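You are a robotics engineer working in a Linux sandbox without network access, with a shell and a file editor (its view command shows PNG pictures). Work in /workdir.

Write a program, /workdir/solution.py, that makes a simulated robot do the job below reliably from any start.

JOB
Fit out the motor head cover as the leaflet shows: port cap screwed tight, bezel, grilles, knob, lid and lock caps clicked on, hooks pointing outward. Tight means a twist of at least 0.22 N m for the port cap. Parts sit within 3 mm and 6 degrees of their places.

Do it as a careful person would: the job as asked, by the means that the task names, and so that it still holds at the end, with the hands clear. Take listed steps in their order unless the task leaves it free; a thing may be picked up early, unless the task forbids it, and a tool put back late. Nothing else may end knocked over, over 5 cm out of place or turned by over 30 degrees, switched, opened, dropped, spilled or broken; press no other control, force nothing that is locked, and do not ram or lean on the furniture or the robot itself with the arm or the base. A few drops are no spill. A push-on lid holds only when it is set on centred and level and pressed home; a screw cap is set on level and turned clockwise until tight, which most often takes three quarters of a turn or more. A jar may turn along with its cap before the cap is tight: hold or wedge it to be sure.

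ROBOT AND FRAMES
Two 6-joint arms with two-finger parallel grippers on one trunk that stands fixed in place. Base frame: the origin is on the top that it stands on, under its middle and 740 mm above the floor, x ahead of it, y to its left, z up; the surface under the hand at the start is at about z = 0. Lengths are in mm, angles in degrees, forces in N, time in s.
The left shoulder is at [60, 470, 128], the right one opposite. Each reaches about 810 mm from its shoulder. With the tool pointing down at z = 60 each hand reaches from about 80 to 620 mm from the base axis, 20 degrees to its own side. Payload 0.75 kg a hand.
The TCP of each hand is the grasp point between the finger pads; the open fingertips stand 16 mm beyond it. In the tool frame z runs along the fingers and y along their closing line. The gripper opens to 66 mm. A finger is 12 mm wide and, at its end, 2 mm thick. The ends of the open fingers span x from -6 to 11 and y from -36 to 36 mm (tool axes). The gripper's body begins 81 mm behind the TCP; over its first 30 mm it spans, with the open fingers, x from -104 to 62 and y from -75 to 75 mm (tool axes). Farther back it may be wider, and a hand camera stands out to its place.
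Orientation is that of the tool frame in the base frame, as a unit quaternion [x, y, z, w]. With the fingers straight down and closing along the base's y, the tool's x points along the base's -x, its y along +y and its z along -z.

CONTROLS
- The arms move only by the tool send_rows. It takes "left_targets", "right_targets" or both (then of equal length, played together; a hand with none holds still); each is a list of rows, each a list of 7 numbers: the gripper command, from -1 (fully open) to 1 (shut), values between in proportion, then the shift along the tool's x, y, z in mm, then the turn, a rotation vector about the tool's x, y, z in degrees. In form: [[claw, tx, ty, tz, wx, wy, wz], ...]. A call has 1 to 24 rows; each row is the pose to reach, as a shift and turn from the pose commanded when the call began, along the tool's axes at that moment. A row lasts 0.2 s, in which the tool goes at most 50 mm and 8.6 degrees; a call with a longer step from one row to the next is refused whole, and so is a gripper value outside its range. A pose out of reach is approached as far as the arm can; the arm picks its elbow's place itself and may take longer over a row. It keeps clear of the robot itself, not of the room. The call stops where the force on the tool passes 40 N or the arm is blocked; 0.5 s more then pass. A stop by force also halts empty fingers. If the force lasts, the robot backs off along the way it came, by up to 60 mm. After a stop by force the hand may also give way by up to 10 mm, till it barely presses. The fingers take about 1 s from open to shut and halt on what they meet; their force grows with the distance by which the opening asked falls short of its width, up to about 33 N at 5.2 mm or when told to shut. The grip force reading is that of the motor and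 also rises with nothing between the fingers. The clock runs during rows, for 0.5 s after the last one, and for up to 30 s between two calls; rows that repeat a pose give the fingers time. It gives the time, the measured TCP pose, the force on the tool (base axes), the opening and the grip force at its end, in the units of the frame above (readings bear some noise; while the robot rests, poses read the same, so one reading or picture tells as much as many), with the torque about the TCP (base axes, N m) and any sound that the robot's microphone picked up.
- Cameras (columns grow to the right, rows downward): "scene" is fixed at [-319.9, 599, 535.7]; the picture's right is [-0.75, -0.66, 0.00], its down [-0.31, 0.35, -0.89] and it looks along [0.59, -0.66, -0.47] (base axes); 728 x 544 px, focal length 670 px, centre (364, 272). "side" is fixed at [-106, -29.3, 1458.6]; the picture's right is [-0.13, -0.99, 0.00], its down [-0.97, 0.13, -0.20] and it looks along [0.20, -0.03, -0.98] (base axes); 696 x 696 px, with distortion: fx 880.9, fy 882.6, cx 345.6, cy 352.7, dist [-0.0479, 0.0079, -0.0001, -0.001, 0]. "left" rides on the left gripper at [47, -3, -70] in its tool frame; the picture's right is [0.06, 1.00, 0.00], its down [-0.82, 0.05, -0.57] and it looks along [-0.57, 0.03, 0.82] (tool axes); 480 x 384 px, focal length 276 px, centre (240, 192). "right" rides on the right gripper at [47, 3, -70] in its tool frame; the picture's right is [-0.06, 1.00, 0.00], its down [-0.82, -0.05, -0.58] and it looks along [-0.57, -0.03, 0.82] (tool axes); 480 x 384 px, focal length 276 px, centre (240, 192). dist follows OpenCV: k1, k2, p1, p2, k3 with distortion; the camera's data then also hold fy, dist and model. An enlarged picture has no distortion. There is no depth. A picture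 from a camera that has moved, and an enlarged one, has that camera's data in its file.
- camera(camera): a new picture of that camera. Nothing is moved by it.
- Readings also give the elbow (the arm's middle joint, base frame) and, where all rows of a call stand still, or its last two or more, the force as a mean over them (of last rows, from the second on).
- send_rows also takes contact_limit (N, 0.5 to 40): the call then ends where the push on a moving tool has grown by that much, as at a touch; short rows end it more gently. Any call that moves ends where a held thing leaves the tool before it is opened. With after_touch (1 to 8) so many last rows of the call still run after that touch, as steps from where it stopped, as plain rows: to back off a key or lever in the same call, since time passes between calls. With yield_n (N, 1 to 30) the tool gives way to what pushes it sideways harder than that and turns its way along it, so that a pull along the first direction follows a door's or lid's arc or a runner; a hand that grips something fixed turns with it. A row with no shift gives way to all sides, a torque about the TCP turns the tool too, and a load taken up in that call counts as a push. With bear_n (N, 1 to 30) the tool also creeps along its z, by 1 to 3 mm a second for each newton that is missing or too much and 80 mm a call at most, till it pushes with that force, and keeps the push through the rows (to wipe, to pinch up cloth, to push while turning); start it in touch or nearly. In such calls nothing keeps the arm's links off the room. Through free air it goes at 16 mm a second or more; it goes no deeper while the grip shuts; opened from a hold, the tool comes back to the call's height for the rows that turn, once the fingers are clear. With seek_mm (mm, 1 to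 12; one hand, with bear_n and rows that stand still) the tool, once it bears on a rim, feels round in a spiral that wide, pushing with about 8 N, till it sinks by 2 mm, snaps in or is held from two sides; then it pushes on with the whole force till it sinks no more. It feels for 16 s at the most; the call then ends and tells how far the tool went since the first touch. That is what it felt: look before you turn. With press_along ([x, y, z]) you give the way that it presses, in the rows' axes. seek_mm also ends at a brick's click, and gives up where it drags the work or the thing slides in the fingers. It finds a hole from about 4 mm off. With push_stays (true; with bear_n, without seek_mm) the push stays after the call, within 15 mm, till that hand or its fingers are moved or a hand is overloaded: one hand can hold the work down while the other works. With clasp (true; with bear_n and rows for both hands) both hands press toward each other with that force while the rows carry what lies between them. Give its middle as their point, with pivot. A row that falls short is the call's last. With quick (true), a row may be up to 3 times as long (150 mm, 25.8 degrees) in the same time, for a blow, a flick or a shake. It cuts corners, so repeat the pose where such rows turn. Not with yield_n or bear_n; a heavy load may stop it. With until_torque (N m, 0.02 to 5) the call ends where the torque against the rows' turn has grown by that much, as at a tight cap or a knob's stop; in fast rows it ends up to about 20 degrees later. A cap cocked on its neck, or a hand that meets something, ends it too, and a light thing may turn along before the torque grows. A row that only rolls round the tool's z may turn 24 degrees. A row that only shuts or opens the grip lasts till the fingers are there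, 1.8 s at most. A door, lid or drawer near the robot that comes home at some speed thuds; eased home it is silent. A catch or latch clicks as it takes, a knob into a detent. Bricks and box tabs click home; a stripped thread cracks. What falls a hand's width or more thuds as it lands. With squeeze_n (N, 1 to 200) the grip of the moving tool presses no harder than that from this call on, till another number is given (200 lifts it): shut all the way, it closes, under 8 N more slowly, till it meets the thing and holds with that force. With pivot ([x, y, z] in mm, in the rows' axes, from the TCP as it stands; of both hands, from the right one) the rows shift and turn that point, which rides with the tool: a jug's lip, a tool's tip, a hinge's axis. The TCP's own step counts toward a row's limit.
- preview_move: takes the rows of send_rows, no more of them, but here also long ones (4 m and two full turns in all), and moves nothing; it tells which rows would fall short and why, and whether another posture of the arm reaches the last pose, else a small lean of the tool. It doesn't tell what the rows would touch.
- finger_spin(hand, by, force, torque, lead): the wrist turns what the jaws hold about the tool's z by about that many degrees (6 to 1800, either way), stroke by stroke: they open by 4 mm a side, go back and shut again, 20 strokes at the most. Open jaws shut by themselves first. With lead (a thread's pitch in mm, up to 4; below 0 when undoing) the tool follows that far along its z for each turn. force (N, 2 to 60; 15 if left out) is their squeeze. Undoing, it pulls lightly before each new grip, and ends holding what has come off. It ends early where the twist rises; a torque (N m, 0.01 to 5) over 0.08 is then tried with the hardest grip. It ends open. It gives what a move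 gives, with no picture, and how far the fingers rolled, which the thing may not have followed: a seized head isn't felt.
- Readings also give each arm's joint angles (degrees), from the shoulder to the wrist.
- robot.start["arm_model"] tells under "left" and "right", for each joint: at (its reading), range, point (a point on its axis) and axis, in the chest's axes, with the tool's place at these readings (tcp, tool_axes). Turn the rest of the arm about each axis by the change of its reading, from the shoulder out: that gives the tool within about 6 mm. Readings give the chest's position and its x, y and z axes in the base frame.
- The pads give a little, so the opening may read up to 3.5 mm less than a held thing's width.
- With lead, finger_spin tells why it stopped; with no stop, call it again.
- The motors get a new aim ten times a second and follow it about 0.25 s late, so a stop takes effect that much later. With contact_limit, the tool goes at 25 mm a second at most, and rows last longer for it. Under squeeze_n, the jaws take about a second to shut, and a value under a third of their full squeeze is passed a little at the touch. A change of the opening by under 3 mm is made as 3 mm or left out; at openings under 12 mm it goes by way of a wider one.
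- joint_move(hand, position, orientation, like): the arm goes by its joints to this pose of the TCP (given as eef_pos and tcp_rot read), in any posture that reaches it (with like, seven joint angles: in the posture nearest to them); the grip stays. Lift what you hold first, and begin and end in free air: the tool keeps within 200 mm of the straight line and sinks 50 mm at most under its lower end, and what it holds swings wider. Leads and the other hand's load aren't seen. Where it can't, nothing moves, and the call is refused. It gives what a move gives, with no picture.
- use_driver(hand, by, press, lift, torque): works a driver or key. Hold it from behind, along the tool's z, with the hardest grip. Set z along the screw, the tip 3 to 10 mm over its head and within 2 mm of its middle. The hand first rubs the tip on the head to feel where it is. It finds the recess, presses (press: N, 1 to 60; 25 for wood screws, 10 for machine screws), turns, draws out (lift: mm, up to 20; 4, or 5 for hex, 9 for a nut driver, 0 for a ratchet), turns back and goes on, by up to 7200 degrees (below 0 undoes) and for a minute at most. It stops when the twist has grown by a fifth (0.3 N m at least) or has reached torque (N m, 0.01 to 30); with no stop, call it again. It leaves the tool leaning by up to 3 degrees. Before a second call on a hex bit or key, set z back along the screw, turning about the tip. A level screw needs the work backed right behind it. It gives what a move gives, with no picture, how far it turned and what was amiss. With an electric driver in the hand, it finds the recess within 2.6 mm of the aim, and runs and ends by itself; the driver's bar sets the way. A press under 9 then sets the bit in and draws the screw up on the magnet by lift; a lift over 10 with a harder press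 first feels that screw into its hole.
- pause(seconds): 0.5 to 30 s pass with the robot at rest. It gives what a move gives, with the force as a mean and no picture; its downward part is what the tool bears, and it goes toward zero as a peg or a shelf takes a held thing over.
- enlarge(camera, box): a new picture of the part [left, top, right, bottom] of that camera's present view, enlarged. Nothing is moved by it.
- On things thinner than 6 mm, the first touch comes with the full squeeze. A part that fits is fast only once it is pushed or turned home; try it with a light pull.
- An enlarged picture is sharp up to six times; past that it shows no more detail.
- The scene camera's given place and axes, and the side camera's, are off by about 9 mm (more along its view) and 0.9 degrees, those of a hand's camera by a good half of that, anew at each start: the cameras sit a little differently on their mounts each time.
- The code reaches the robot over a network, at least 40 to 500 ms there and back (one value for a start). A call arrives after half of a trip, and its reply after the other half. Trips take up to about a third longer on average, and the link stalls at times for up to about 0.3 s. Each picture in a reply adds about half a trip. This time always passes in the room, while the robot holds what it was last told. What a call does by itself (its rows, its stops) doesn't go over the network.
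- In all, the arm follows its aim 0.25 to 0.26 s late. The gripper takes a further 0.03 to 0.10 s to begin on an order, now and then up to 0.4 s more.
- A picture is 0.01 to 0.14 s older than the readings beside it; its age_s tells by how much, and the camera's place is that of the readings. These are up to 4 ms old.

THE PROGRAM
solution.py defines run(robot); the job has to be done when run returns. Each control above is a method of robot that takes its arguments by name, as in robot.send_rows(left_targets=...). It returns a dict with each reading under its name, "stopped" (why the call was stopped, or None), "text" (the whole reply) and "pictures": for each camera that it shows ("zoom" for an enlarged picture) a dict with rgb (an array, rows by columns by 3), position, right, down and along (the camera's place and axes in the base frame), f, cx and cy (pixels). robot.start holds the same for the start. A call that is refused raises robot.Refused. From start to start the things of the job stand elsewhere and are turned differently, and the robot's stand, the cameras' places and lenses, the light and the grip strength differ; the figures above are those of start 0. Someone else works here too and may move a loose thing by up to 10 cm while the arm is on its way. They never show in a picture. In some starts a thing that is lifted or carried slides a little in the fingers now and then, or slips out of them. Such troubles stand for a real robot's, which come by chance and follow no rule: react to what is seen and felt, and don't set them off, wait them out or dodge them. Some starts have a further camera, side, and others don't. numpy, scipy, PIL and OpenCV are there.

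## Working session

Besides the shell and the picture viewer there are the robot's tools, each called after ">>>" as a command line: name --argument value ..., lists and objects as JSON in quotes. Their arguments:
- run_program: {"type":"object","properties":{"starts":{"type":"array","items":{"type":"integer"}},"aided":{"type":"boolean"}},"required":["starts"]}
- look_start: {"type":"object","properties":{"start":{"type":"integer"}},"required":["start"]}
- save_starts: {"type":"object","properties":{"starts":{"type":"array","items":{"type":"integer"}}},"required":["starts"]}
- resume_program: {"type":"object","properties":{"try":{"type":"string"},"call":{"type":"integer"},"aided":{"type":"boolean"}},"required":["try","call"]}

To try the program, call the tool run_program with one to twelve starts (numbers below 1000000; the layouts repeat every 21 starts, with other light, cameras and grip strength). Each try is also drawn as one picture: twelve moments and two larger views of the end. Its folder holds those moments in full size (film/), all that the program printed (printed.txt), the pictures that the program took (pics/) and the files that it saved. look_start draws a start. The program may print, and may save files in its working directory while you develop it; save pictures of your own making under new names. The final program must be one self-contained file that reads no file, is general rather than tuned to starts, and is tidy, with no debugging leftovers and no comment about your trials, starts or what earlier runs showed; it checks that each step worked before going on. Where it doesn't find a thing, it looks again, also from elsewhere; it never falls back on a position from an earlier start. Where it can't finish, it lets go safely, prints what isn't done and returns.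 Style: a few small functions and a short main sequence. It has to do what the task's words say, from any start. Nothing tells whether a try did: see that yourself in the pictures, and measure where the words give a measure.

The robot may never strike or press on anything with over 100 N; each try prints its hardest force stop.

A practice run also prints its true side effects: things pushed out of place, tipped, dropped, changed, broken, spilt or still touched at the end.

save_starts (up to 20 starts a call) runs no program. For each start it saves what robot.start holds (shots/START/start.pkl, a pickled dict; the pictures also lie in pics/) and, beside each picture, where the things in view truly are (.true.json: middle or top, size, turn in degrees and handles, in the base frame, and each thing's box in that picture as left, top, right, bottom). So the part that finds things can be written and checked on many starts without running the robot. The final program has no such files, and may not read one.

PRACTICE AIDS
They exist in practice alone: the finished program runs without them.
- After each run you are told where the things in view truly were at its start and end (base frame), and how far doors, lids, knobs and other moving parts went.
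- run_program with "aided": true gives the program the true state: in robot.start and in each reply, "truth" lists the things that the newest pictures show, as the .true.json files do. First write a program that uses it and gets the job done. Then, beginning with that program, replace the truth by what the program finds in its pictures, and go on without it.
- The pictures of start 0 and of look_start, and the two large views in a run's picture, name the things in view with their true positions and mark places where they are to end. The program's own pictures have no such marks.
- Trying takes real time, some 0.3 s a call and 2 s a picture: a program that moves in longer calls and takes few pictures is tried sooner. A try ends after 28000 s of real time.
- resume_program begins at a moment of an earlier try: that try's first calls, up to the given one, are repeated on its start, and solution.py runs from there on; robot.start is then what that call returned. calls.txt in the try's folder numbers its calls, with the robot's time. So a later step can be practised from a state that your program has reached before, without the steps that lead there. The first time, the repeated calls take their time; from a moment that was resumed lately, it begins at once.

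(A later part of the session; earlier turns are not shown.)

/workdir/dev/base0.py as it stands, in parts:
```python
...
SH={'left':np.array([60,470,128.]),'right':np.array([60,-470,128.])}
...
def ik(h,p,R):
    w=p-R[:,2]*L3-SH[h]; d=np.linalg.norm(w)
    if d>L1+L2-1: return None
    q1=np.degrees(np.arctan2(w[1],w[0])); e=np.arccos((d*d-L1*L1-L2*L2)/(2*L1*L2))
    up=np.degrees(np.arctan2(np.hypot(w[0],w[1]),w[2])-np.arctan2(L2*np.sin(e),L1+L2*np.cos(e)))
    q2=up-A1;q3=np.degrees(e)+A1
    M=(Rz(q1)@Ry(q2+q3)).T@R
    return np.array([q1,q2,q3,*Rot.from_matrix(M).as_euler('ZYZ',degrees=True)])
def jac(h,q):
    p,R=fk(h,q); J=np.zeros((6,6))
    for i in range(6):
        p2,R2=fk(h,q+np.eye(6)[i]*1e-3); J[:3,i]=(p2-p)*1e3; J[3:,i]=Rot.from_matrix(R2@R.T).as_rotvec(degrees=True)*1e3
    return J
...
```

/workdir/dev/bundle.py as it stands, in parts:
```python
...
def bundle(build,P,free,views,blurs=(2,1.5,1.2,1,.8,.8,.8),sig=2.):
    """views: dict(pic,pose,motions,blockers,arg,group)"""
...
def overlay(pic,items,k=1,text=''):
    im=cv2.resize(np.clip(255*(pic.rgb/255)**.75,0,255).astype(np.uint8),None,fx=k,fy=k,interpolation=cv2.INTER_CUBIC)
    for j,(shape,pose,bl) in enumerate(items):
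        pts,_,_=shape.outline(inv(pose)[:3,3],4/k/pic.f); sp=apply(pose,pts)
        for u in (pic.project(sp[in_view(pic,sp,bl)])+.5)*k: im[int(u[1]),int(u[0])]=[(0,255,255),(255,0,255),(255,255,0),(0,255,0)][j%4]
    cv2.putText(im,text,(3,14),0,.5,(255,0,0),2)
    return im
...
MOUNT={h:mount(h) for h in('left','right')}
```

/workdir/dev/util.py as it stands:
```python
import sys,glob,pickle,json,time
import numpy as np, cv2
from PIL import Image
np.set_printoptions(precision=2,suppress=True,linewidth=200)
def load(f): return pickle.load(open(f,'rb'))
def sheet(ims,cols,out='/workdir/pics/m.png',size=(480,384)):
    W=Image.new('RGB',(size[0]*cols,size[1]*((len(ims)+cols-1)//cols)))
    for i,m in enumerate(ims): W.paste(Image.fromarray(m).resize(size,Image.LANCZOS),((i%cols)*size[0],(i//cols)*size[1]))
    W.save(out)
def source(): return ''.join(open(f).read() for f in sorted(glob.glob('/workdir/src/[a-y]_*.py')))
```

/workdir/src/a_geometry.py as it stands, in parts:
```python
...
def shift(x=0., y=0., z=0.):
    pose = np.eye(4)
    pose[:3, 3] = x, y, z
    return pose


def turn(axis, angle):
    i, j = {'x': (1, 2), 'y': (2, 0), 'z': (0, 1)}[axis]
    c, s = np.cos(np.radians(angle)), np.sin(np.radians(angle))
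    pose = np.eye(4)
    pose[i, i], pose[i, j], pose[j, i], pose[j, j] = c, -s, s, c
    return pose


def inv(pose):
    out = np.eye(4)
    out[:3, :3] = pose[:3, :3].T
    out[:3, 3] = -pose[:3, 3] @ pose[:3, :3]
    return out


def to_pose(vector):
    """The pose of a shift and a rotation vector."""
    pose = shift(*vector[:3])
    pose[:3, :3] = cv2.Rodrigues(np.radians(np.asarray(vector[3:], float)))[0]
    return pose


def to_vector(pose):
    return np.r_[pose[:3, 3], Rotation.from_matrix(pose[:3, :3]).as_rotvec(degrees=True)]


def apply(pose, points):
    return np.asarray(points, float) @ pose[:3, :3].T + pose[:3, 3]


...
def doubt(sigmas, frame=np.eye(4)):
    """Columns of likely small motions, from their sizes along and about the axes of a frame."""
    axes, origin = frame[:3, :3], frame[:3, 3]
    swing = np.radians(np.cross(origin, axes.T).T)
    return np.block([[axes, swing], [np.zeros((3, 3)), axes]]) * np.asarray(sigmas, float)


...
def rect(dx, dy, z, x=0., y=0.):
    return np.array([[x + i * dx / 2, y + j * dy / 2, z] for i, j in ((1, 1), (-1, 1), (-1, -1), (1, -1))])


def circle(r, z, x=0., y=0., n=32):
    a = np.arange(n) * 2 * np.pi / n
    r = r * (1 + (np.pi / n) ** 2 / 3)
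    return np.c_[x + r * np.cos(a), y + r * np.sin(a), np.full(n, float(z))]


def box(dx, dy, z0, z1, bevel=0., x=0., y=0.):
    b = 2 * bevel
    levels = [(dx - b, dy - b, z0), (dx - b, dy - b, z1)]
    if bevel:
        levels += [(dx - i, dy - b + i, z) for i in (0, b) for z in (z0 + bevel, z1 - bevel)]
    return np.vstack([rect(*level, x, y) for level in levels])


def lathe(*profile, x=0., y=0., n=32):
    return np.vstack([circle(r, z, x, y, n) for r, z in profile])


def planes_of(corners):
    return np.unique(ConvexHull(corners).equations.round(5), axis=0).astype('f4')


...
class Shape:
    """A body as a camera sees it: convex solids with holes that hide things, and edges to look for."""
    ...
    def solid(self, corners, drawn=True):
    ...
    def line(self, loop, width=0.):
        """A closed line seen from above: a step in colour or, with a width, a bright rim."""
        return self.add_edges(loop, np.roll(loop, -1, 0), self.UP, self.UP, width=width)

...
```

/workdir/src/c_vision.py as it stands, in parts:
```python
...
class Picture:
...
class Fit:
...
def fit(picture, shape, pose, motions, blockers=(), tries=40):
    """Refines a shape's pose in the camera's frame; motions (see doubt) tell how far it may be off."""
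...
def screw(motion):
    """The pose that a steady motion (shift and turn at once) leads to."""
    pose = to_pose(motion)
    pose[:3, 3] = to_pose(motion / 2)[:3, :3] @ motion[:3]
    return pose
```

View /workdir/pics/m.png

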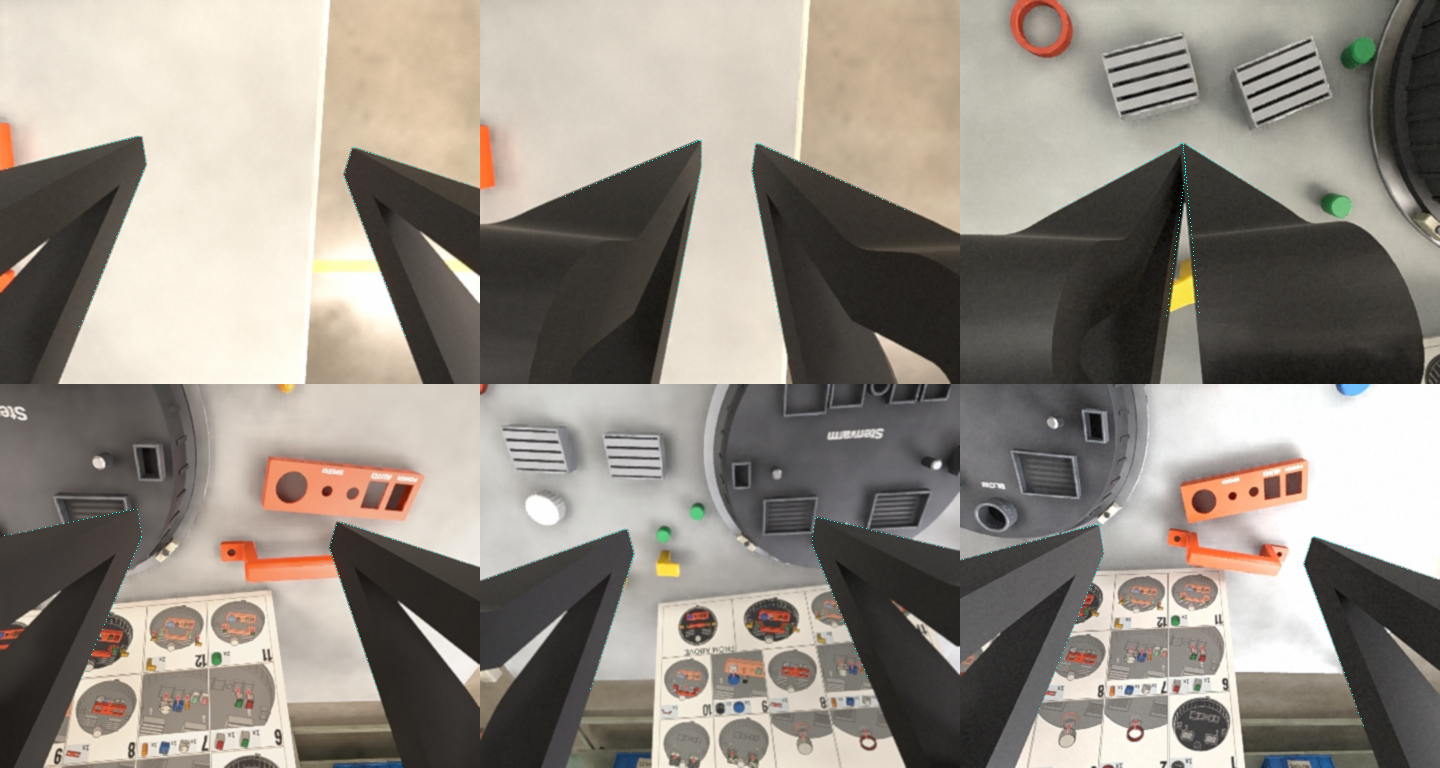

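```bash
cd /workdir/dev && cat > cover.py <<'EOF'
from bundle import *
import functools
@functools.lru_cache
def fingers(op):
    S=Shape()
    for s in(1,-1):
        c=np.array([[x,y,16] for x in(-1.2,8.9) for y in(0,.55)]+[[x,y,-30] for x in(-17.1,18.7) for y in(4.2,19.5)])
        S.solid((c+[0,op/2,0])*[1,s,1])
        c=np.array([[x,y,-30] for x in(-17.1,18.7) for y in(4.2,19.5)]+[[x,y,z] for x,z in((-25,-55),(31,-55),(29,-43)) for y in(5.5,24)])
        S.solid((c+[0,op/2,0])*[1,s,1],drawn=False)
    return S
def build(P,arg=None):
    S=Shape()
    def sock(dx,dy,h,x,y):
        S.solid(box(dx+2,dy+2,0,h-.5,0,x,y),drawn=False); S.solids[-1][1].append(planes_of(box(dx-2,dy-2,-1,h+1,0,x,y)))
        S.line(rect(dx,dy,h-.4,x,y),2.)
    def tube(r,h,x,y,w):
        S.solid(lathe((r+w/2,0),(r+w/2,h-.5),x=x,y=y,n=16),drawn=False); S.line(circle(r,h-.2,x,y),w)
    for s in(1,-1):
        sock(P['fdx'],P['fdy'],P['fh'],P['fx'],s*P['fy']); sock(P['hdx'],P['hdy'],P['hh'],P['hx'],s*P['hy'])
        S.solid(lathe((P['pr'],0),(P['pr'],P['ph']-1.5),x=P['px'],y=s*P['py']),drawn=False)
        S.solid(lathe((P['pr'],P['ph']-1.5),(P['pr2'],P['ph']),x=P['px'],y=s*P['py']))
    sock(P['sdx'],P['sdy'],P['sh'],P['sx'],P['s1']);sock(P['sdx'],P['sdy'],P['sh'],P['sx'],P['s2'])
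    sock(P['cdx'],P['cdy'],P['ch'],P['sx'],P['cy']);sock(P['odx'],P['ody'],P['oh'],P['sx'],P['oy'])
    tube(P['lr'],P['lh'],P['sx'],P['ly'],2.);tube(P['nr'],P['nh'],P['nx'],0,2.5)
    S.line(circle(P['R'],0,n=96))
    return S
P=dict(fdx=44,fdy=60,fh=14,fx=52,fy=62,hdx=26.5,hdy=18,hh=18,hx=0,hy=117,pr=5,pr2=3.5,ph=22,px=0,py=80,sdx=31.4,sdy=23.4,sh=12,sx=-72,s1=62.5,s2=34.5,cdx=31.4,cdy=29.4,ch=12,cy=-17.5,odx=39.4,ody=39.4,oh=12,oy=-55.5,lr=7.6,lh=12,ly=10.5,nr=16,nh=22,nx=102,R=135.5)
def toolpose(d):
    T=shift(*d['p']); T[:3,:3]=d['R']; return T
if __name__=='__main__':
    ME={'006_start0left':[-2.64,-1.83,6.76,.49,.24,.08],'006_start0right':[4.11,-2.74,.44,-.21,.28,-.43],'006_start21left':[2.23,-1.42,2.68,.07,-.4,-.24],'006_start21right':[-.88,-.64,-1.1,-.17,-.21,.09]}
    C=shift(307.3,-106.9,50); S=build(P); views=[]; rng=np.random.default_rng(0)
    for r in('006_start0','006_start21'):
        for h in MOUNT:
            M=MOUNT[h]@to_pose(ME[r+h]); corr=np.eye(4)
            for i in range(22):
                d=load(f'../runs/{r}/cal_{h}{i}.pkl'); pic=Picture(d['pic']); bl=[(fingers(66.),inv(M),1.)]
                T=corr@inv(pic.pose)@C; best=Fit(T); t0=time.time()
                for k in range(40):
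                    T0=T@screw(doubt([6,6,6,2,2,2],inv(T))@rng.normal(size=6)*(k>0))
                    f=fit(pic,S,T0,doubt([6,6,6,2,2,2]),bl)
                    if f.score>best.score+.02: f=fit(pic,S,f.pose,doubt([4,4,4,2,2,2]),bl)
                    if f.score>best.score: best=f
                    if best.score>.42: break
                if best.score>.35: corr=best.pose@inv(inv(pic.pose)@C)
                print('%d:%.2f'%(k,best.score),end=' ')
                views.append(dict(pic=pic,pose=best.pose,motions=doubt([4,4,4,2,2,2]),blockers=bl,name=(r,h,i),d={k:v for k,v in d.items() if k!='pic'},score=best.score))
            print()
    good=[v for v in views if v['score']>.3]
    P=bundle(build,P,[k for k in P if k!='py'],good,blurs=(2,1.5,1.2,1,.8,.8))
    pickle.dump((P,[{k:x for k,x in v.items() if k not in('pic','blockers')} for v in views]),open('cover.pkl','wb'))
    sheet([overlay(v['pic'],[(build(P),v['pose'],v['blockers'])],2,'%.2f'%v['score']) for v in [views[i] for i in (0,30,50,70)]],2,size=(960,768))
EOF
time python3 cover.py
```

```text
0:0.43 0:0.51 39:0.42 0:0.54 16:0.45 0:0.44 0:0.53 0:0.44 0:0.52 39:0.39 0:0.44 0:0.46 8:0.48 0:0.51 4:0.47 1:0.49 0:0.54 0:0.44 0:0.53 0:0.53 0:0.43 1:0.51 
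0:0.49 0:0.44 0:0.60 0:0.59 0:0.56 0:0.51 0:0.54 0:0.55 0:0.46 0:0.53 0:0.49 33:0.46 39:0.38 0:0.46 9:0.58 0:0.45 11:0.59 4:0.48 0:0.51 2:0.52 0:0.56 0:0.54 
0:0.45 0:0.51 0:0.43 0:0.56 6:0.44 0:0.45 0:0.56 0:0.46 0:0.52 39:0.38 0:0.46 0:0.45 1:0.48 0:0.51 10:0.49 0:0.52 0:0.53 0:0.43 0:0.54 0:0.54 0:0.43 11:0.52 
0:0.50 0:0.49 0:0.59 0:0.57 0:0.57 0:0.51 0:0.54 0:0.55 0:0.47 0:0.54 0:0.53 2:0.48 0:0.43 0:0.48 9:0.58 0:0.43 1:0.57 5:0.50 0:0.51 1:0.53 0:0.57 0:0.50 
fdx=42.56(0.03), fdy=58.51(0.03), fh=10.48(0.03), fx=52.09(0.04), fy=62.00(0.02), hdx=25.10(0.06), hdy=17.42(0.06), hh=16.45(0.04), hx=0.10(0.05), hy=117.12(0.04), pr=4.17(0.04), pr2=4.88(0.02), ph=19.12(0.05), px=-0.04(0.04), sdx=30.80(0.04), sdy=22.82(0.03), sh=9.52(0.05), sx=-71.87(0.04), s1=62.94(0.04), s2=34.92(0.03), cdx=30.81(0.04), cdy=28.75(0.04), ch=9.43(0.05), cy=-17.03(0.03), odx=38.79(0.04), ody=38.72(0.05), oh=9.47(0.05), oy=-55.10(0.04), lr=7.43(0.02), lh=9.27(0.06), ly=10.99(0.04), nr=15.39(0.02), nh=20.34(0.06), nx=100.01(0.06), R=134.29(0.05) | score 0.72 rms 0.31
real	3m6.346s
user	3m10.055s
sys	0m15.525s
```

View /workdir/pics/m.png

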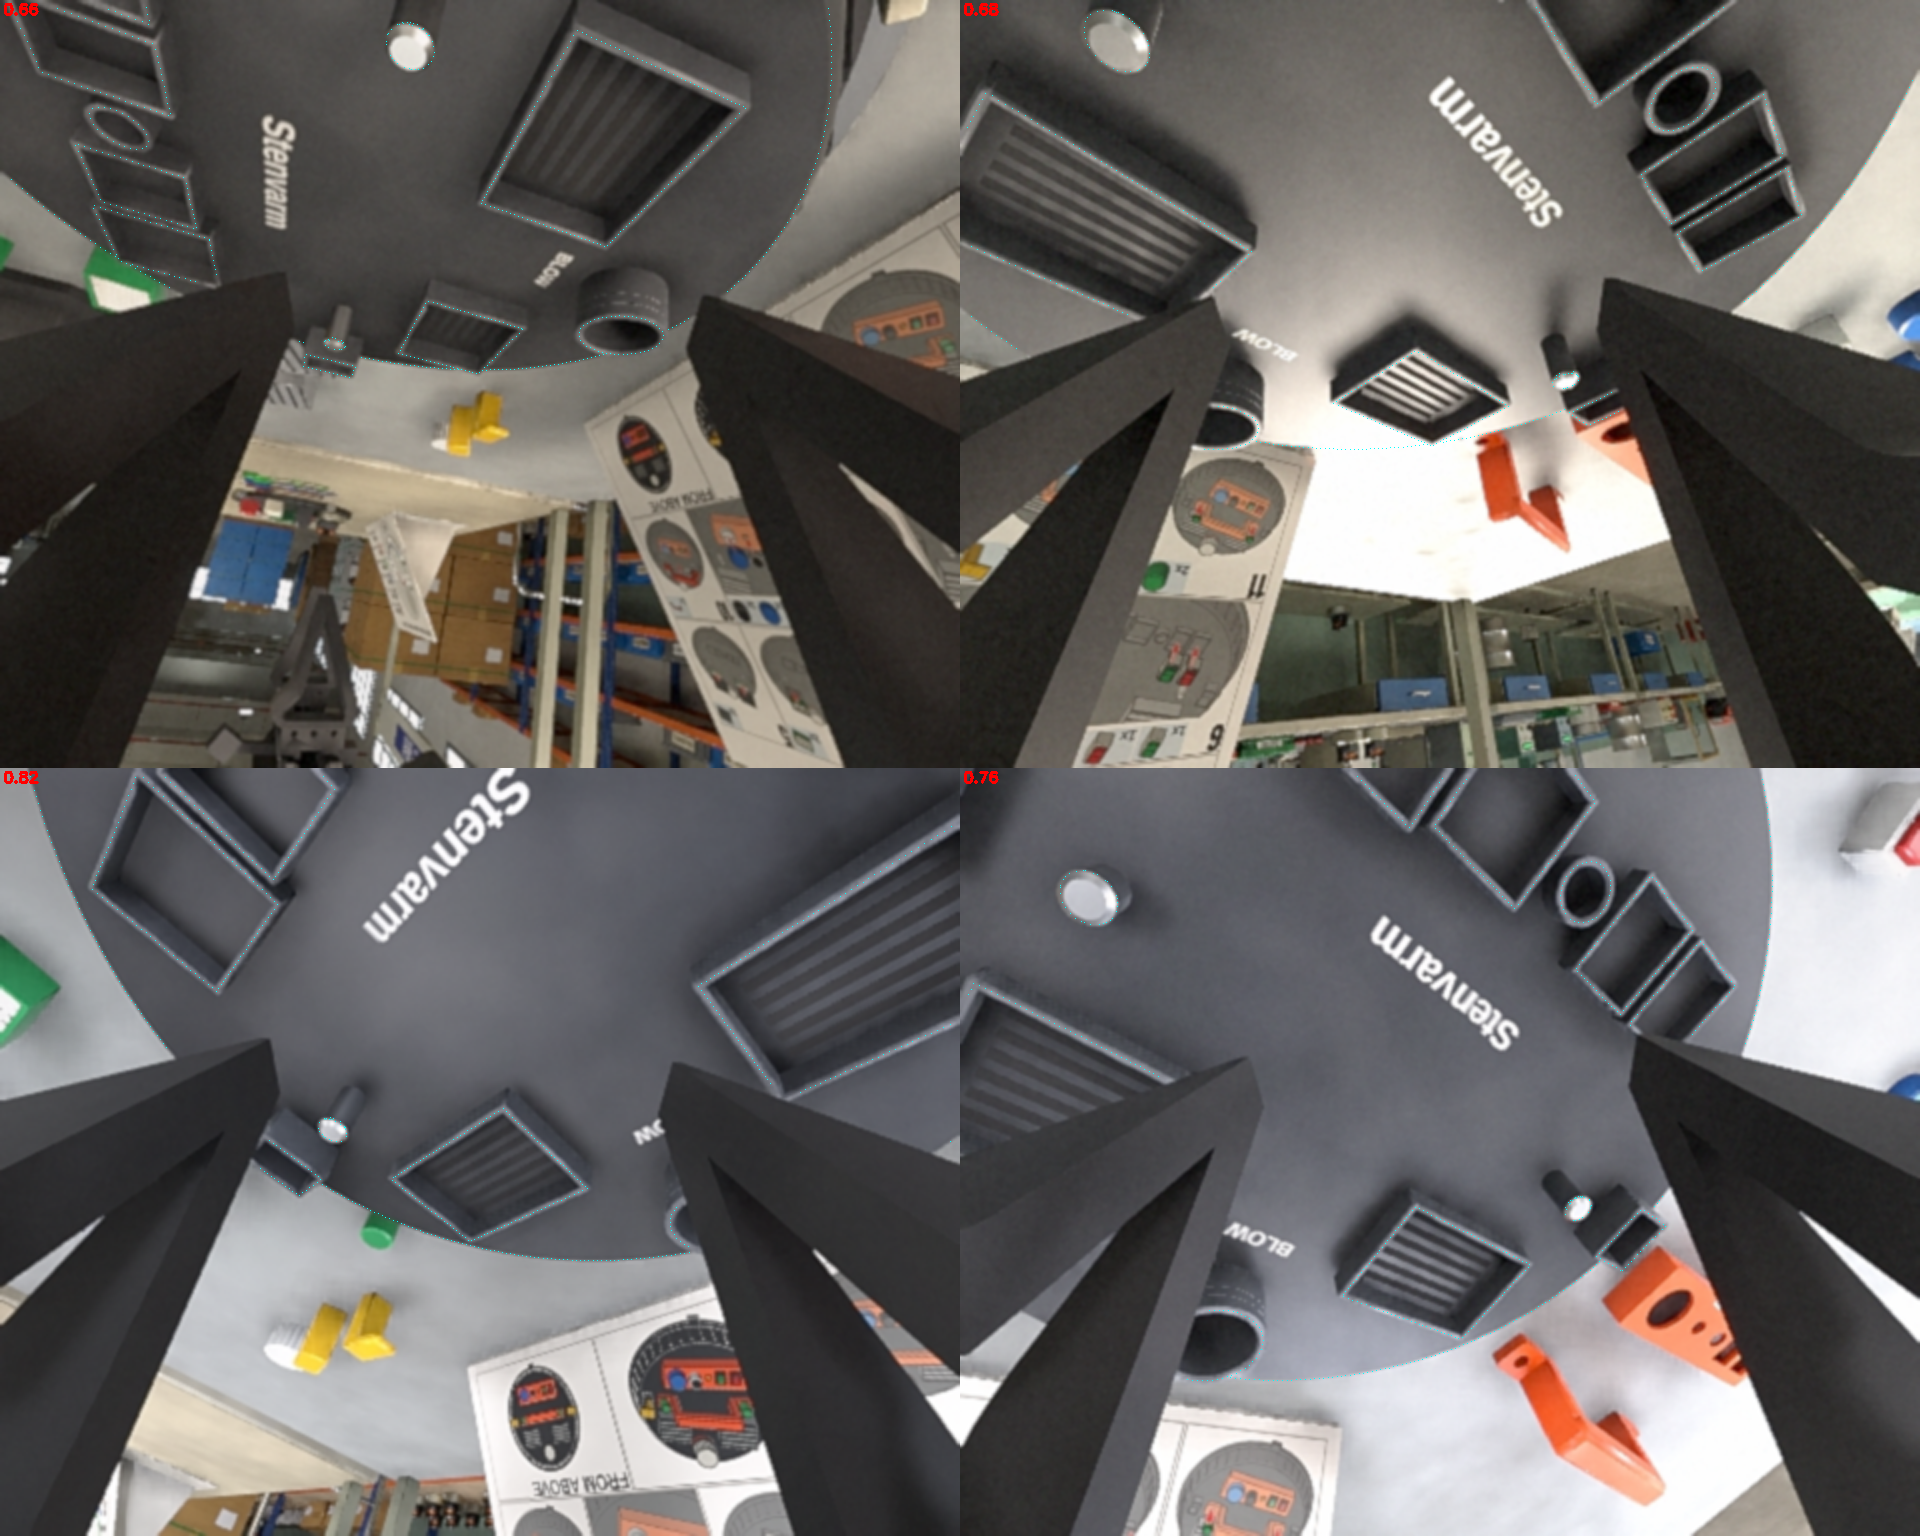

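```bash
cd /workdir/dev
cat > kin.py <<'EOF'
from bundle import *
from cover import fingers,build,toolpose
import base0
np.set_printoptions(precision=2,suppress=True,linewidth=200)
P,V=load('cover.pkl')
def fk(h,q):
    p,R=base0.fk(h,q); T=shift(*p); T[:3,:3]=R; return T
def lever(h,q):
    J=base0.jac(h,q); return -J[2]*57.3/300
ME={'006_start0left':[-2.64,-1.83,6.76,.49,.24,.08],'006_start0right':[4.11,-2.74,.44,-.21,.28,-.43],'006_start21left':[2.23,-1.42,2.68,.07,-.4,-.24],'006_start21right':[-.88,-.64,-1.1,-.17,-.21,.09]}
for r in('006_start0','006_start21'):
  for h in MOUNT:
    vs=[v for v in V if v['name'][:2]==(r,h) and v['score']>.55]
    Q=[base0.ik(h,v['d']['p'],v['d']['R']) for v in vs]; G=[lever(h,q) for q in Q]
    M=MOUNT[h]@to_pose(ME[r+h])
    def res(x,flex):
        C=shift(307+x[0],-107+x[1],50+x[2])@turn('z',x[3]); out=[]
        for v,q,g in zip(vs,Q,G):
            T=fk(h,q+x[4:10]+flex*x[10:16]*g); Tm=C@inv(v['pose'])@inv(M@to_pose(x[16:22]))
            e=to_vector(inv(T)@Tm); out.append(np.r_[T[:3,:3]@e[:3],T[:3,:3]@e[3:]*3])
        return np.r_[np.ravel(out),x[:4]/20,x[4:16]/3,x[16:19]/1,x[19:22]/.5]
    print(r,h,len(vs),'raw',res(np.zeros(22),0)[:-22].reshape(-1,6).mean(0)/[1,1,1,3,3,3])
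    for flex in(0,1):
        s=least_squares(res,np.zeros(22),args=(flex,)); e=s.fun[:-22].reshape(-1,6)/[1,1,1,3,3,3]
        print('  C',s.x[:4],'off',s.x[4:10],'flex',s.x[10:16],'mount',s.x[16:],'\n     rms',e.std(0))
    dq=np.array([np.linalg.solve(base0.jac(h,q),x) for q,x in zip(Q,e)]); print('   joint res',dq.std(0))
    if h=='right':
        x=s.x; C=shift(307+x[0],-107+x[1],50+x[2])@turn('z',x[3]); S=build(P); M2=M@to_pose(x[16:22])
        for i in [0,4,7,15]+list(range(16,28)):
            d=load(f'../runs/{r}/jit{i}.pkl'); q=base0.ik(h,d['p'],d['R']); T=fk(h,q+x[4:10]+x[10:16]*lever(h,q))
            f=fit(Picture(d['pic']),S,inv(T@M2)@C,doubt([3,3,3,1,1,1]),[(fingers(66.),inv(M),1.)])
            e=to_vector(inv(T)@C@inv(f.pose)@inv(M2)); e=np.r_[T[:3,:3]@e[:3],T[:3,:3]@e[3:]]
            print('     ',i,'%.2f'%f.score,e,np.linalg.solve(base0.jac(h,q),e))
EOF
time python3 kin.py
```

```text
006_start0 left 22 raw [ 14.69 -12.45  -3.83  -0.37  -2.52  -1.89]
  C [-5.9  11.36  5.78  0.59] off [ 0.22  0.01 -0.21  1.57 -1.12  1.63] flex [-0. -0.  0. -0.  0.  0.] mount [-0.19  0.08  0.19 -0.06  0.02  0.11] 
     rms [0.16 0.15 0.4  0.09 0.08 0.05]
  C [-6.03 11.61  6.01  0.59] off [ 0.23 -0.29 -0.17  1.56 -1.13  1.64] flex [0.   0.13 0.01 0.04 0.17 0.  ] mount [-0.21  0.02  0.21 -0.06  0.02  0.12] 
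     rms [0.14 0.14 0.38 0.09 0.07 0.05]
   joint res [0.04 0.09 0.21 0.1  0.2  0.11]
006_start0 right 21 raw [ 19.38 -15.9   -2.9    0.28   3.96  -1.51]
  C [-16.65   3.98   6.67  -1.84] off [-2.72 -0.47 -0.12  3.31  2.88  0.31] flex [-0.  0. -0.  0.  0. -0.] mount [ 0.14 -0.31  0.04 -0.01  0.08  0.04] 
     rms [0.44 0.42 0.64 0.17 0.1  0.09]
  C [-17.14   3.26   6.73  -1.81] off [-2.72 -0.87  0.19  3.3   2.88  0.27] flex [-0.    0.21 -0.15  0.21 -0.04 -0.  ] mount [ 0.08 -0.38 -0.11 -0.03  0.1   0.07] 
     rms [0.42 0.43 0.65 0.16 0.1  0.1 ]
   joint res [0.09 0.12 0.26 0.1  0.26 0.11]
      0 0.73 [-0.57  0.69  0.43  0.1  -0.01  0.14] [ 0.1  -0.02 -0.05  0.05 -0.02 -0.06]
      4 0.72 [-0.33  0.81  0.55  0.12  0.04  0.11] [ 0.05  0.01 -0.12  0.12  0.02 -0.1 ]
      7 0.73 [-0.45  0.78  0.64  0.16 -0.02  0.11] [ 0.08 -0.04 -0.05  0.08 -0.05 -0.06]
      15 0.73 [-0.46  0.8   0.64  0.01 -0.03  0.04] [ 0.14  0.03 -0.16 -0.05  0.11  0.12]
      16 0.73 [-0.77  0.61  0.32  0.1   0.02  0.08] [ 0.11 -0.04 -0.    0.07 -0.03 -0.  ]
      17 0.72 [-0.71  0.78  0.37  0.05 -0.08  0.16] [ 0.17 -0.02 -0.05 -0.04 -0.02  0.01]
      18 0.71 [-0.68  0.66  0.51  0.11 -0.01  0.03] [ 0.12 -0.05 -0.02  0.04 -0.02  0.07]
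      19 0.72 [-0.5   0.6   0.3   0.08 -0.05  0.02] [ 0.12 -0.03 -0.02 -0.02 -0.05  0.1 ]
      20 0.71 [-0.63  0.65  0.5   0.1  -0.13  0.08] [ 0.16 -0.08  0.02 -0.07 -0.1   0.1 ]
      21 0.73 [-0.77  0.39  0.37  0.17 -0.06  0.11] [ 0.11 -0.13  0.12  0.05 -0.16 -0.03]
      22 0.72 [-0.5   0.46  0.5   0.15 -0.01  0.14] [ 0.05 -0.08  0.01  0.1  -0.06 -0.13]
      23 0.72 [-0.59  0.76  0.48  0.15 -0.08  0.04] [ 0.13 -0.07  0.01  0.   -0.11  0.08]
      24 0.73 [-0.5   0.77  0.35  0.17 -0.09  0.05] [ 0.12 -0.06  0.03  0.01 -0.16  0.06]
      25 0.73 [-0.74  0.6   0.55  0.07 -0.02  0.  ] [ 0.14 -0.05 -0.03 -0.    0.    0.14]
      26 0.73 [-0.71  0.61  0.56  0.09  0.02  0.02] [ 0.11 -0.05 -0.04  0.06  0.02  0.07]
      27 0.72 [-0.82  0.63  0.5   0.05 -0.03  0.09] [ 0.15 -0.04 -0.04 -0.    0.02  0.06]
006_start21 left 22 raw [ 15.14 -12.69  -4.27  -0.36  -2.35  -1.95]
  C [-6.02 11.5   5.89  0.78] off [ 0.23  0.05 -0.22  1.55 -1.12  1.48] flex [-0.  0. -0.  0. -0.  0.] mount [-0.11  0.19  0.33 -0.   -0.04  0.04] 
     rms [0.19 0.22 0.37 0.08 0.06 0.06]
  C [-6.23 11.94  6.27  0.77] off [ 0.24 -0.34 -0.02  1.54 -1.13  1.49] flex [-0.    0.16 -0.08  0.01  0.1   0.  ] mount [-0.13  0.15  0.26  0.   -0.04  0.05] 
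     rms [0.18 0.19 0.35 0.08 0.05 0.06]
   joint res [0.04 0.09 0.21 0.09 0.19 0.1 ]
006_start21 right 22 raw [ 20.11 -15.94  -3.39   0.26   4.09  -1.42]
  C [-16.55   4.19   5.66  -1.85] off [-2.72 -0.32 -0.15  3.32  2.79  0.1 ] flex [-0.  0. -0. -0. -0. -0.] mount [-0.2  -0.43  0.42  0.05  0.22  0.21] 
     rms [0.57 0.42 0.62 0.17 0.11 0.07]
  C [-17.28   3.15   5.96  -1.81] off [-2.73 -0.79  0.52  3.31  2.78  0.04] flex [ 0.    0.22 -0.43  0.19 -0.06  0.  ] mount [-0.26 -0.43  0.02  0.02  0.25  0.24] 
     rms [0.54 0.42 0.63 0.15 0.1  0.07]
   joint res [0.12 0.11 0.24 0.11 0.26 0.13]
      0 0.76 [-0.8   0.58  0.41  0.12 -0.01  0.09] [ 0.12 -0.07  0.02  0.05 -0.06  0.01]
      4 0.77 [-0.59  0.75  0.46  0.15 -0.01  0.06] [ 0.1  -0.04 -0.02  0.08 -0.07  0.01]
      7 0.76 [-0.84  0.75  0.37  0.02 -0.01  0.08] [ 0.17 -0.   -0.07 -0.02  0.04  0.1 ]
      15 0.77 [-0.64  0.63  0.41  0.05 -0.05  0.11] [ 0.14 -0.03 -0.04 -0.02 -0.01  0.03]
      16 0.76 [-0.97  0.68  0.43  0.07 -0.06  0.09] [ 0.19 -0.07  0.01 -0.03 -0.04  0.1 ]
      17 0.75 [-0.84  0.53  0.43  0.05 -0.1   0.01] [ 0.19 -0.08  0.03 -0.09 -0.06  0.2 ]
      18 0.75 [-0.9   0.76  0.3   0.2   0.02 -0.  ] [ 0.12 -0.08  0.06  0.13 -0.14  0.07]
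      19 0.76 [-0.88  0.76  0.47  0.12 -0.05  0.03] [ 0.17 -0.07  0.01  0.   -0.07  0.14]
      20 0.76 [-0.63  0.86  0.3   0.16 -0.11 -0.02] [ 0.17 -0.06  0.04 -0.04 -0.18  0.19]
      21 0.77 [-0.73  0.69  0.26  0.08 -0.1   0.15] [ 0.16 -0.05  0.02 -0.05 -0.1   0.02]
      22 0.77 [-0.86  0.46  0.23 -0.   -0.17  0.01] [ 0.23 -0.08  0.06 -0.2  -0.09  0.28]
      23 0.76 [-1.08  0.67  0.41  0.02 -0.11 -0.01] [ 0.25 -0.08  0.02 -0.13 -0.04  0.3 ]
      24 0.75 [-0.89  0.76  0.29  0.04 -0.1   0.  ] [ 0.22 -0.04  0.   -0.1  -0.07  0.25]
      25 0.76 [-0.8   0.71  0.33  0.09 -0.12  0.03] [ 0.19 -0.07  0.04 -0.08 -0.12  0.17]
      26 0.77 [-0.82  0.81  0.32  0.07 -0.03  0.13] [ 0.16 -0.01 -0.04  0.01 -0.02  0.02]
      27 0.76 [-0.83  0.69  0.41  0.07 -0.08 -0.07] [ 0.19 -0.06  0.01 -0.08 -0.07  0.29]
real	0m9.807s
user	0m9.481s
sys	0m0.212s
```

```bash
cd /workdir/dev
cat > kin2.py <<'EOF'
from bundle import *
from cover import fingers
import base0
np.set_printoptions(precision=2,suppress=True,linewidth=200)
P,V=load('/workdir/dev/cover.pkl')
def fk(h,q):
    p,R=base0.fk(h,q); T=shift(*p); T[:3,:3]=R; return T
ME={'006_start0left':[-2.64,-1.83,6.76,.49,.24,.08],'006_start0right':[4.11,-2.74,.44,-.21,.28,-.43],'006_start21left':[2.23,-1.42,2.68,.07,-.4,-.24],'006_start21right':[-.88,-.64,-1.1,-.17,-.21,.09]}
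def frames(h,q,L=np.zeros(6)):
    a=shift(*base0.SH[h])@turn('z',q[0]); b=a@shift(L[3],L[4])@turn('y',q[1]); c=b@shift(60,0,300+L[0])@turn('y',q[2]); d=c@turn('z',q[3]); e=d@shift(0,0,300+L[1])@turn('y',q[4]); f=e@turn('z',q[5])@shift(0,0,199.75+L[2]); return a,b,c,d,e,f
def grav(h,q):
    a,b,c,d,e,f=frames(h,q); ms=[(.8,apply(b,[20,0,200]),1),(.7,apply(c,[0,0,170]),2),(.9,apply(f,[-8,0,-110]),5)]
    return np.array([sum(m*np.cross(p-F[:3,3],[0,0,-9.81e-3])@F[:3,ax] for m,p,k in ms if k>=j) for j,(F,ax) in enumerate(zip((a,b,c,d,e,f),(2,1,1,2,1,2)))])
def model(h,q,g,x): return to_pose(x[24:30])@frames(h,q+x[:6]+x[6:12]*g+x[12:18]*np.tanh(g/.05),x[30:36])[-1]
if __name__=='__main__':
  for r in('006_start21','006_start0'):
    vs=[v for v in V if v['name'][0]==r and v['score']>.55]
    for v in vs: h=v['name'][1]; v['q']=base0.ik(h,v['d']['p'],v['d']['R']); v['g']=grav(h,v['q'])
    def res(x,sig):
        C=shift(285+x[0],-101+x[1],56+x[2])@turn('z',x[3]); out=[]
        for v in vs:
            h=v['name'][1]; y=(x[4:40] if h=='left' else x[40:])*sig
            T=model(h,v['q'],v['g'],y); e=to_vector(inv(T)@C@inv(v['pose'])@inv(MOUNT[h]@to_pose(ME[r+h])@to_pose(y[18:24]))); out.append(np.r_[T[:3,:3]@e[:3],T[:3,:3]@e[3:]*3])
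        return np.r_[np.ravel(out)/.3,x[:4]/20,x[4:]]
    for nm,fl,bk,ba,ln in(('off',0,0,0,0),('flex',.3,0,0,0),('back',0,.3,0,0),('base',0,0,1,0),('len',0,0,0,2),('all',.3,.3,1,2),('fb',.3,.3,0,0)):
        sig=np.r_[[3]*6,[fl]*6,[bk]*6,1,1,1,.5,.5,.5,[2*ba]*3,[.2*ba]*3,[ln]*6]
        s=least_squares(res,np.zeros(76),args=(sig,),max_nfev=6); e=.3*s.fun[:-76].reshape(-1,6)/[1,1,1,3,3,3]
        print(nm,'C',s.x[:4],'rms',e[:22].std(0),e[22:].std(0))
        if nm in('all','fb'): print((s.x[4:].reshape(2,36)*sig).reshape(2,6,6).transpose(1,0,2).reshape(6,12)[:6 if nm=='all' else 4])
    pickle.dump(dict(left=s.x[4:40]*sig,right=s.x[40:]*sig),open('kin0.pkl','wb'))
EOF
time python3 kin2.py
```

```text
off C [ 0.55  0.11 -0.18 -0.94] rms [0.22 0.19 0.43 0.09 0.07 0.05] [0.56 0.42 0.6  0.19 0.12 0.07]
flex C [-0.5  -0.26 -0.39 -0.91] rms [0.18 0.2  0.36 0.08 0.06 0.06] [0.56 0.42 0.58 0.17 0.11 0.08]
back C [ 0.45  0.09 -0.24 -0.94] rms [0.21 0.19 0.43 0.09 0.07 0.06] [0.55 0.41 0.6  0.19 0.12 0.07]
base C [ 1.64  0.37 -1.3  -0.8 ] rms [0.15 0.18 0.29 0.07 0.05 0.06] [0.25 0.22 0.21 0.08 0.09 0.07]
len C [-0.22  0.33  0.4  -0.88] rms [0.17 0.19 0.36 0.08 0.05 0.05] [0.53 0.42 0.58 0.14 0.1  0.07]
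all C [ 1.5   0.06 -2.1  -0.83] rms [0.12 0.16 0.27 0.07 0.05 0.06] [0.25 0.21 0.21 0.07 0.09 0.07]
[[-1.3  -0.19  0.05  1.61 -1.14  1.6  -1.72 -0.59  0.21  3.06  2.81  0.1 ]
 [ 0.    0.02 -0.03 -0.    0.08 -0.    0.    0.   -0.07  0.18  0.09  0.  ]
 [ 0.   -0.    0.    0.02 -0.02 -0.02  0.   -0.01  0.    0.02  0.01  0.09]
 [-0.11  0.29  0.35 -0.01  0.03  0.1   0.07  0.02  0.15 -0.1   0.02  0.  ]
 [-0.09  0.71 -0.95 -0.08  0.18  0.01  0.08 -0.71  0.97  0.17  0.62 -0.01]
 [ 0.2   0.83  0.62 -0.45  0.05  0.   -0.35 -0.24  0.81  0.31 -0.12  0.  ]]
fb C [-0.52 -0.22 -0.33 -0.91] rms [0.18 0.2  0.36 0.08 0.06 0.06] [0.56 0.42 0.58 0.17 0.11 0.08]
[[-1.38 -0.33  0.28  1.53 -1.13  1.56 -1.94 -0.83 -0.49  3.29  2.85 -0.12]
 [ 0.    0.03 -0.07  0.06  0.11 -0.    0.    0.06  0.15  0.28 -0.24  0.  ]
 [ 0.   -0.    0.    0.02 -0.03 -0.05 -0.   -0.01 -0.    0.   -0.02  0.07]
 [-0.05 -0.25  0.52 -0.05 -0.06  0.03 -0.53 -0.81  0.15 -0.01  0.25  0.31]]
off C [ 0.87 -0.08  0.49 -1.04] rms [0.16 0.14 0.43 0.09 0.08 0.05] [0.43 0.43 0.63 0.18 0.11 0.09]
flex C [ 0.08 -0.31  0.14 -1.03] rms [0.13 0.15 0.38 0.09 0.07 0.05] [0.44 0.44 0.62 0.16 0.11 0.1 ]
back C [ 0.8  -0.11  0.43 -1.05] rms [0.17 0.14 0.43 0.09 0.08 0.05] [0.43 0.43 0.63 0.18 0.11 0.1 ]
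base C [ 2.43  0.12 -0.97 -0.9 ] rms [0.15 0.15 0.3  0.09 0.07 0.05] [0.21 0.2  0.22 0.11 0.07 0.06]
len C [ 0.76  0.79  0.9  -0.93] rms [0.11 0.16 0.39 0.08 0.07 0.05] [0.36 0.34 0.65 0.14 0.09 0.1 ]
all C [ 2.35  0.64 -2.29 -0.86] rms [0.14 0.15 0.29 0.08 0.06 0.05] [0.19 0.19 0.22 0.1  0.06 0.06]
[[-1.19 -0.19 -0.51  1.62 -1.13  1.71 -1.72 -0.66  0.01  3.05  2.88  0.36]
 [-0.    0.02  0.1   0.07  0.1  -0.    0.    0.01 -0.01  0.28  0.24  0.  ]
 [-0.   -0.   -0.01  0.02 -0.02 -0.01 -0.   -0.01  0.    0.    0.    0.03]
 [-0.24  0.07  0.1  -0.1   0.08  0.17  0.3   0.12  0.26 -0.12 -0.13 -0.17]
 [-0.09 -0.01 -0.85 -0.08  0.15  0.    0.07  0.01  0.87  0.28  0.53 -0.  ]
 [-0.12  0.23  0.37 -0.65  0.09 -0.   -0.22  0.05  0.91  0.74 -0.65  0.  ]]
fb C [ 0.04 -0.31  0.17 -1.03] rms [0.14 0.15 0.38 0.09 0.07 0.05] [0.43 0.45 0.61 0.16 0.11 0.1 ]
[[-1.35 -0.34 -0.26  1.56 -1.08  1.67 -2.01 -0.85 -0.55  3.29  2.89  0.17]
 [ 0.    0.03  0.05  0.05  0.1  -0.    0.    0.05  0.17  0.3  -0.02 -0.  ]
 [ 0.   -0.   -0.    0.01 -0.03 -0.01 -0.   -0.01 -0.01 -0.01 -0.03 -0.01]
 [-0.2  -0.11  0.19 -0.09  0.01  0.11 -0.03 -0.76  0.02 -0.07  0.1   0.1 ]]
real	1m0.480s
user	1m6.104s
sys	0m0.210s
```

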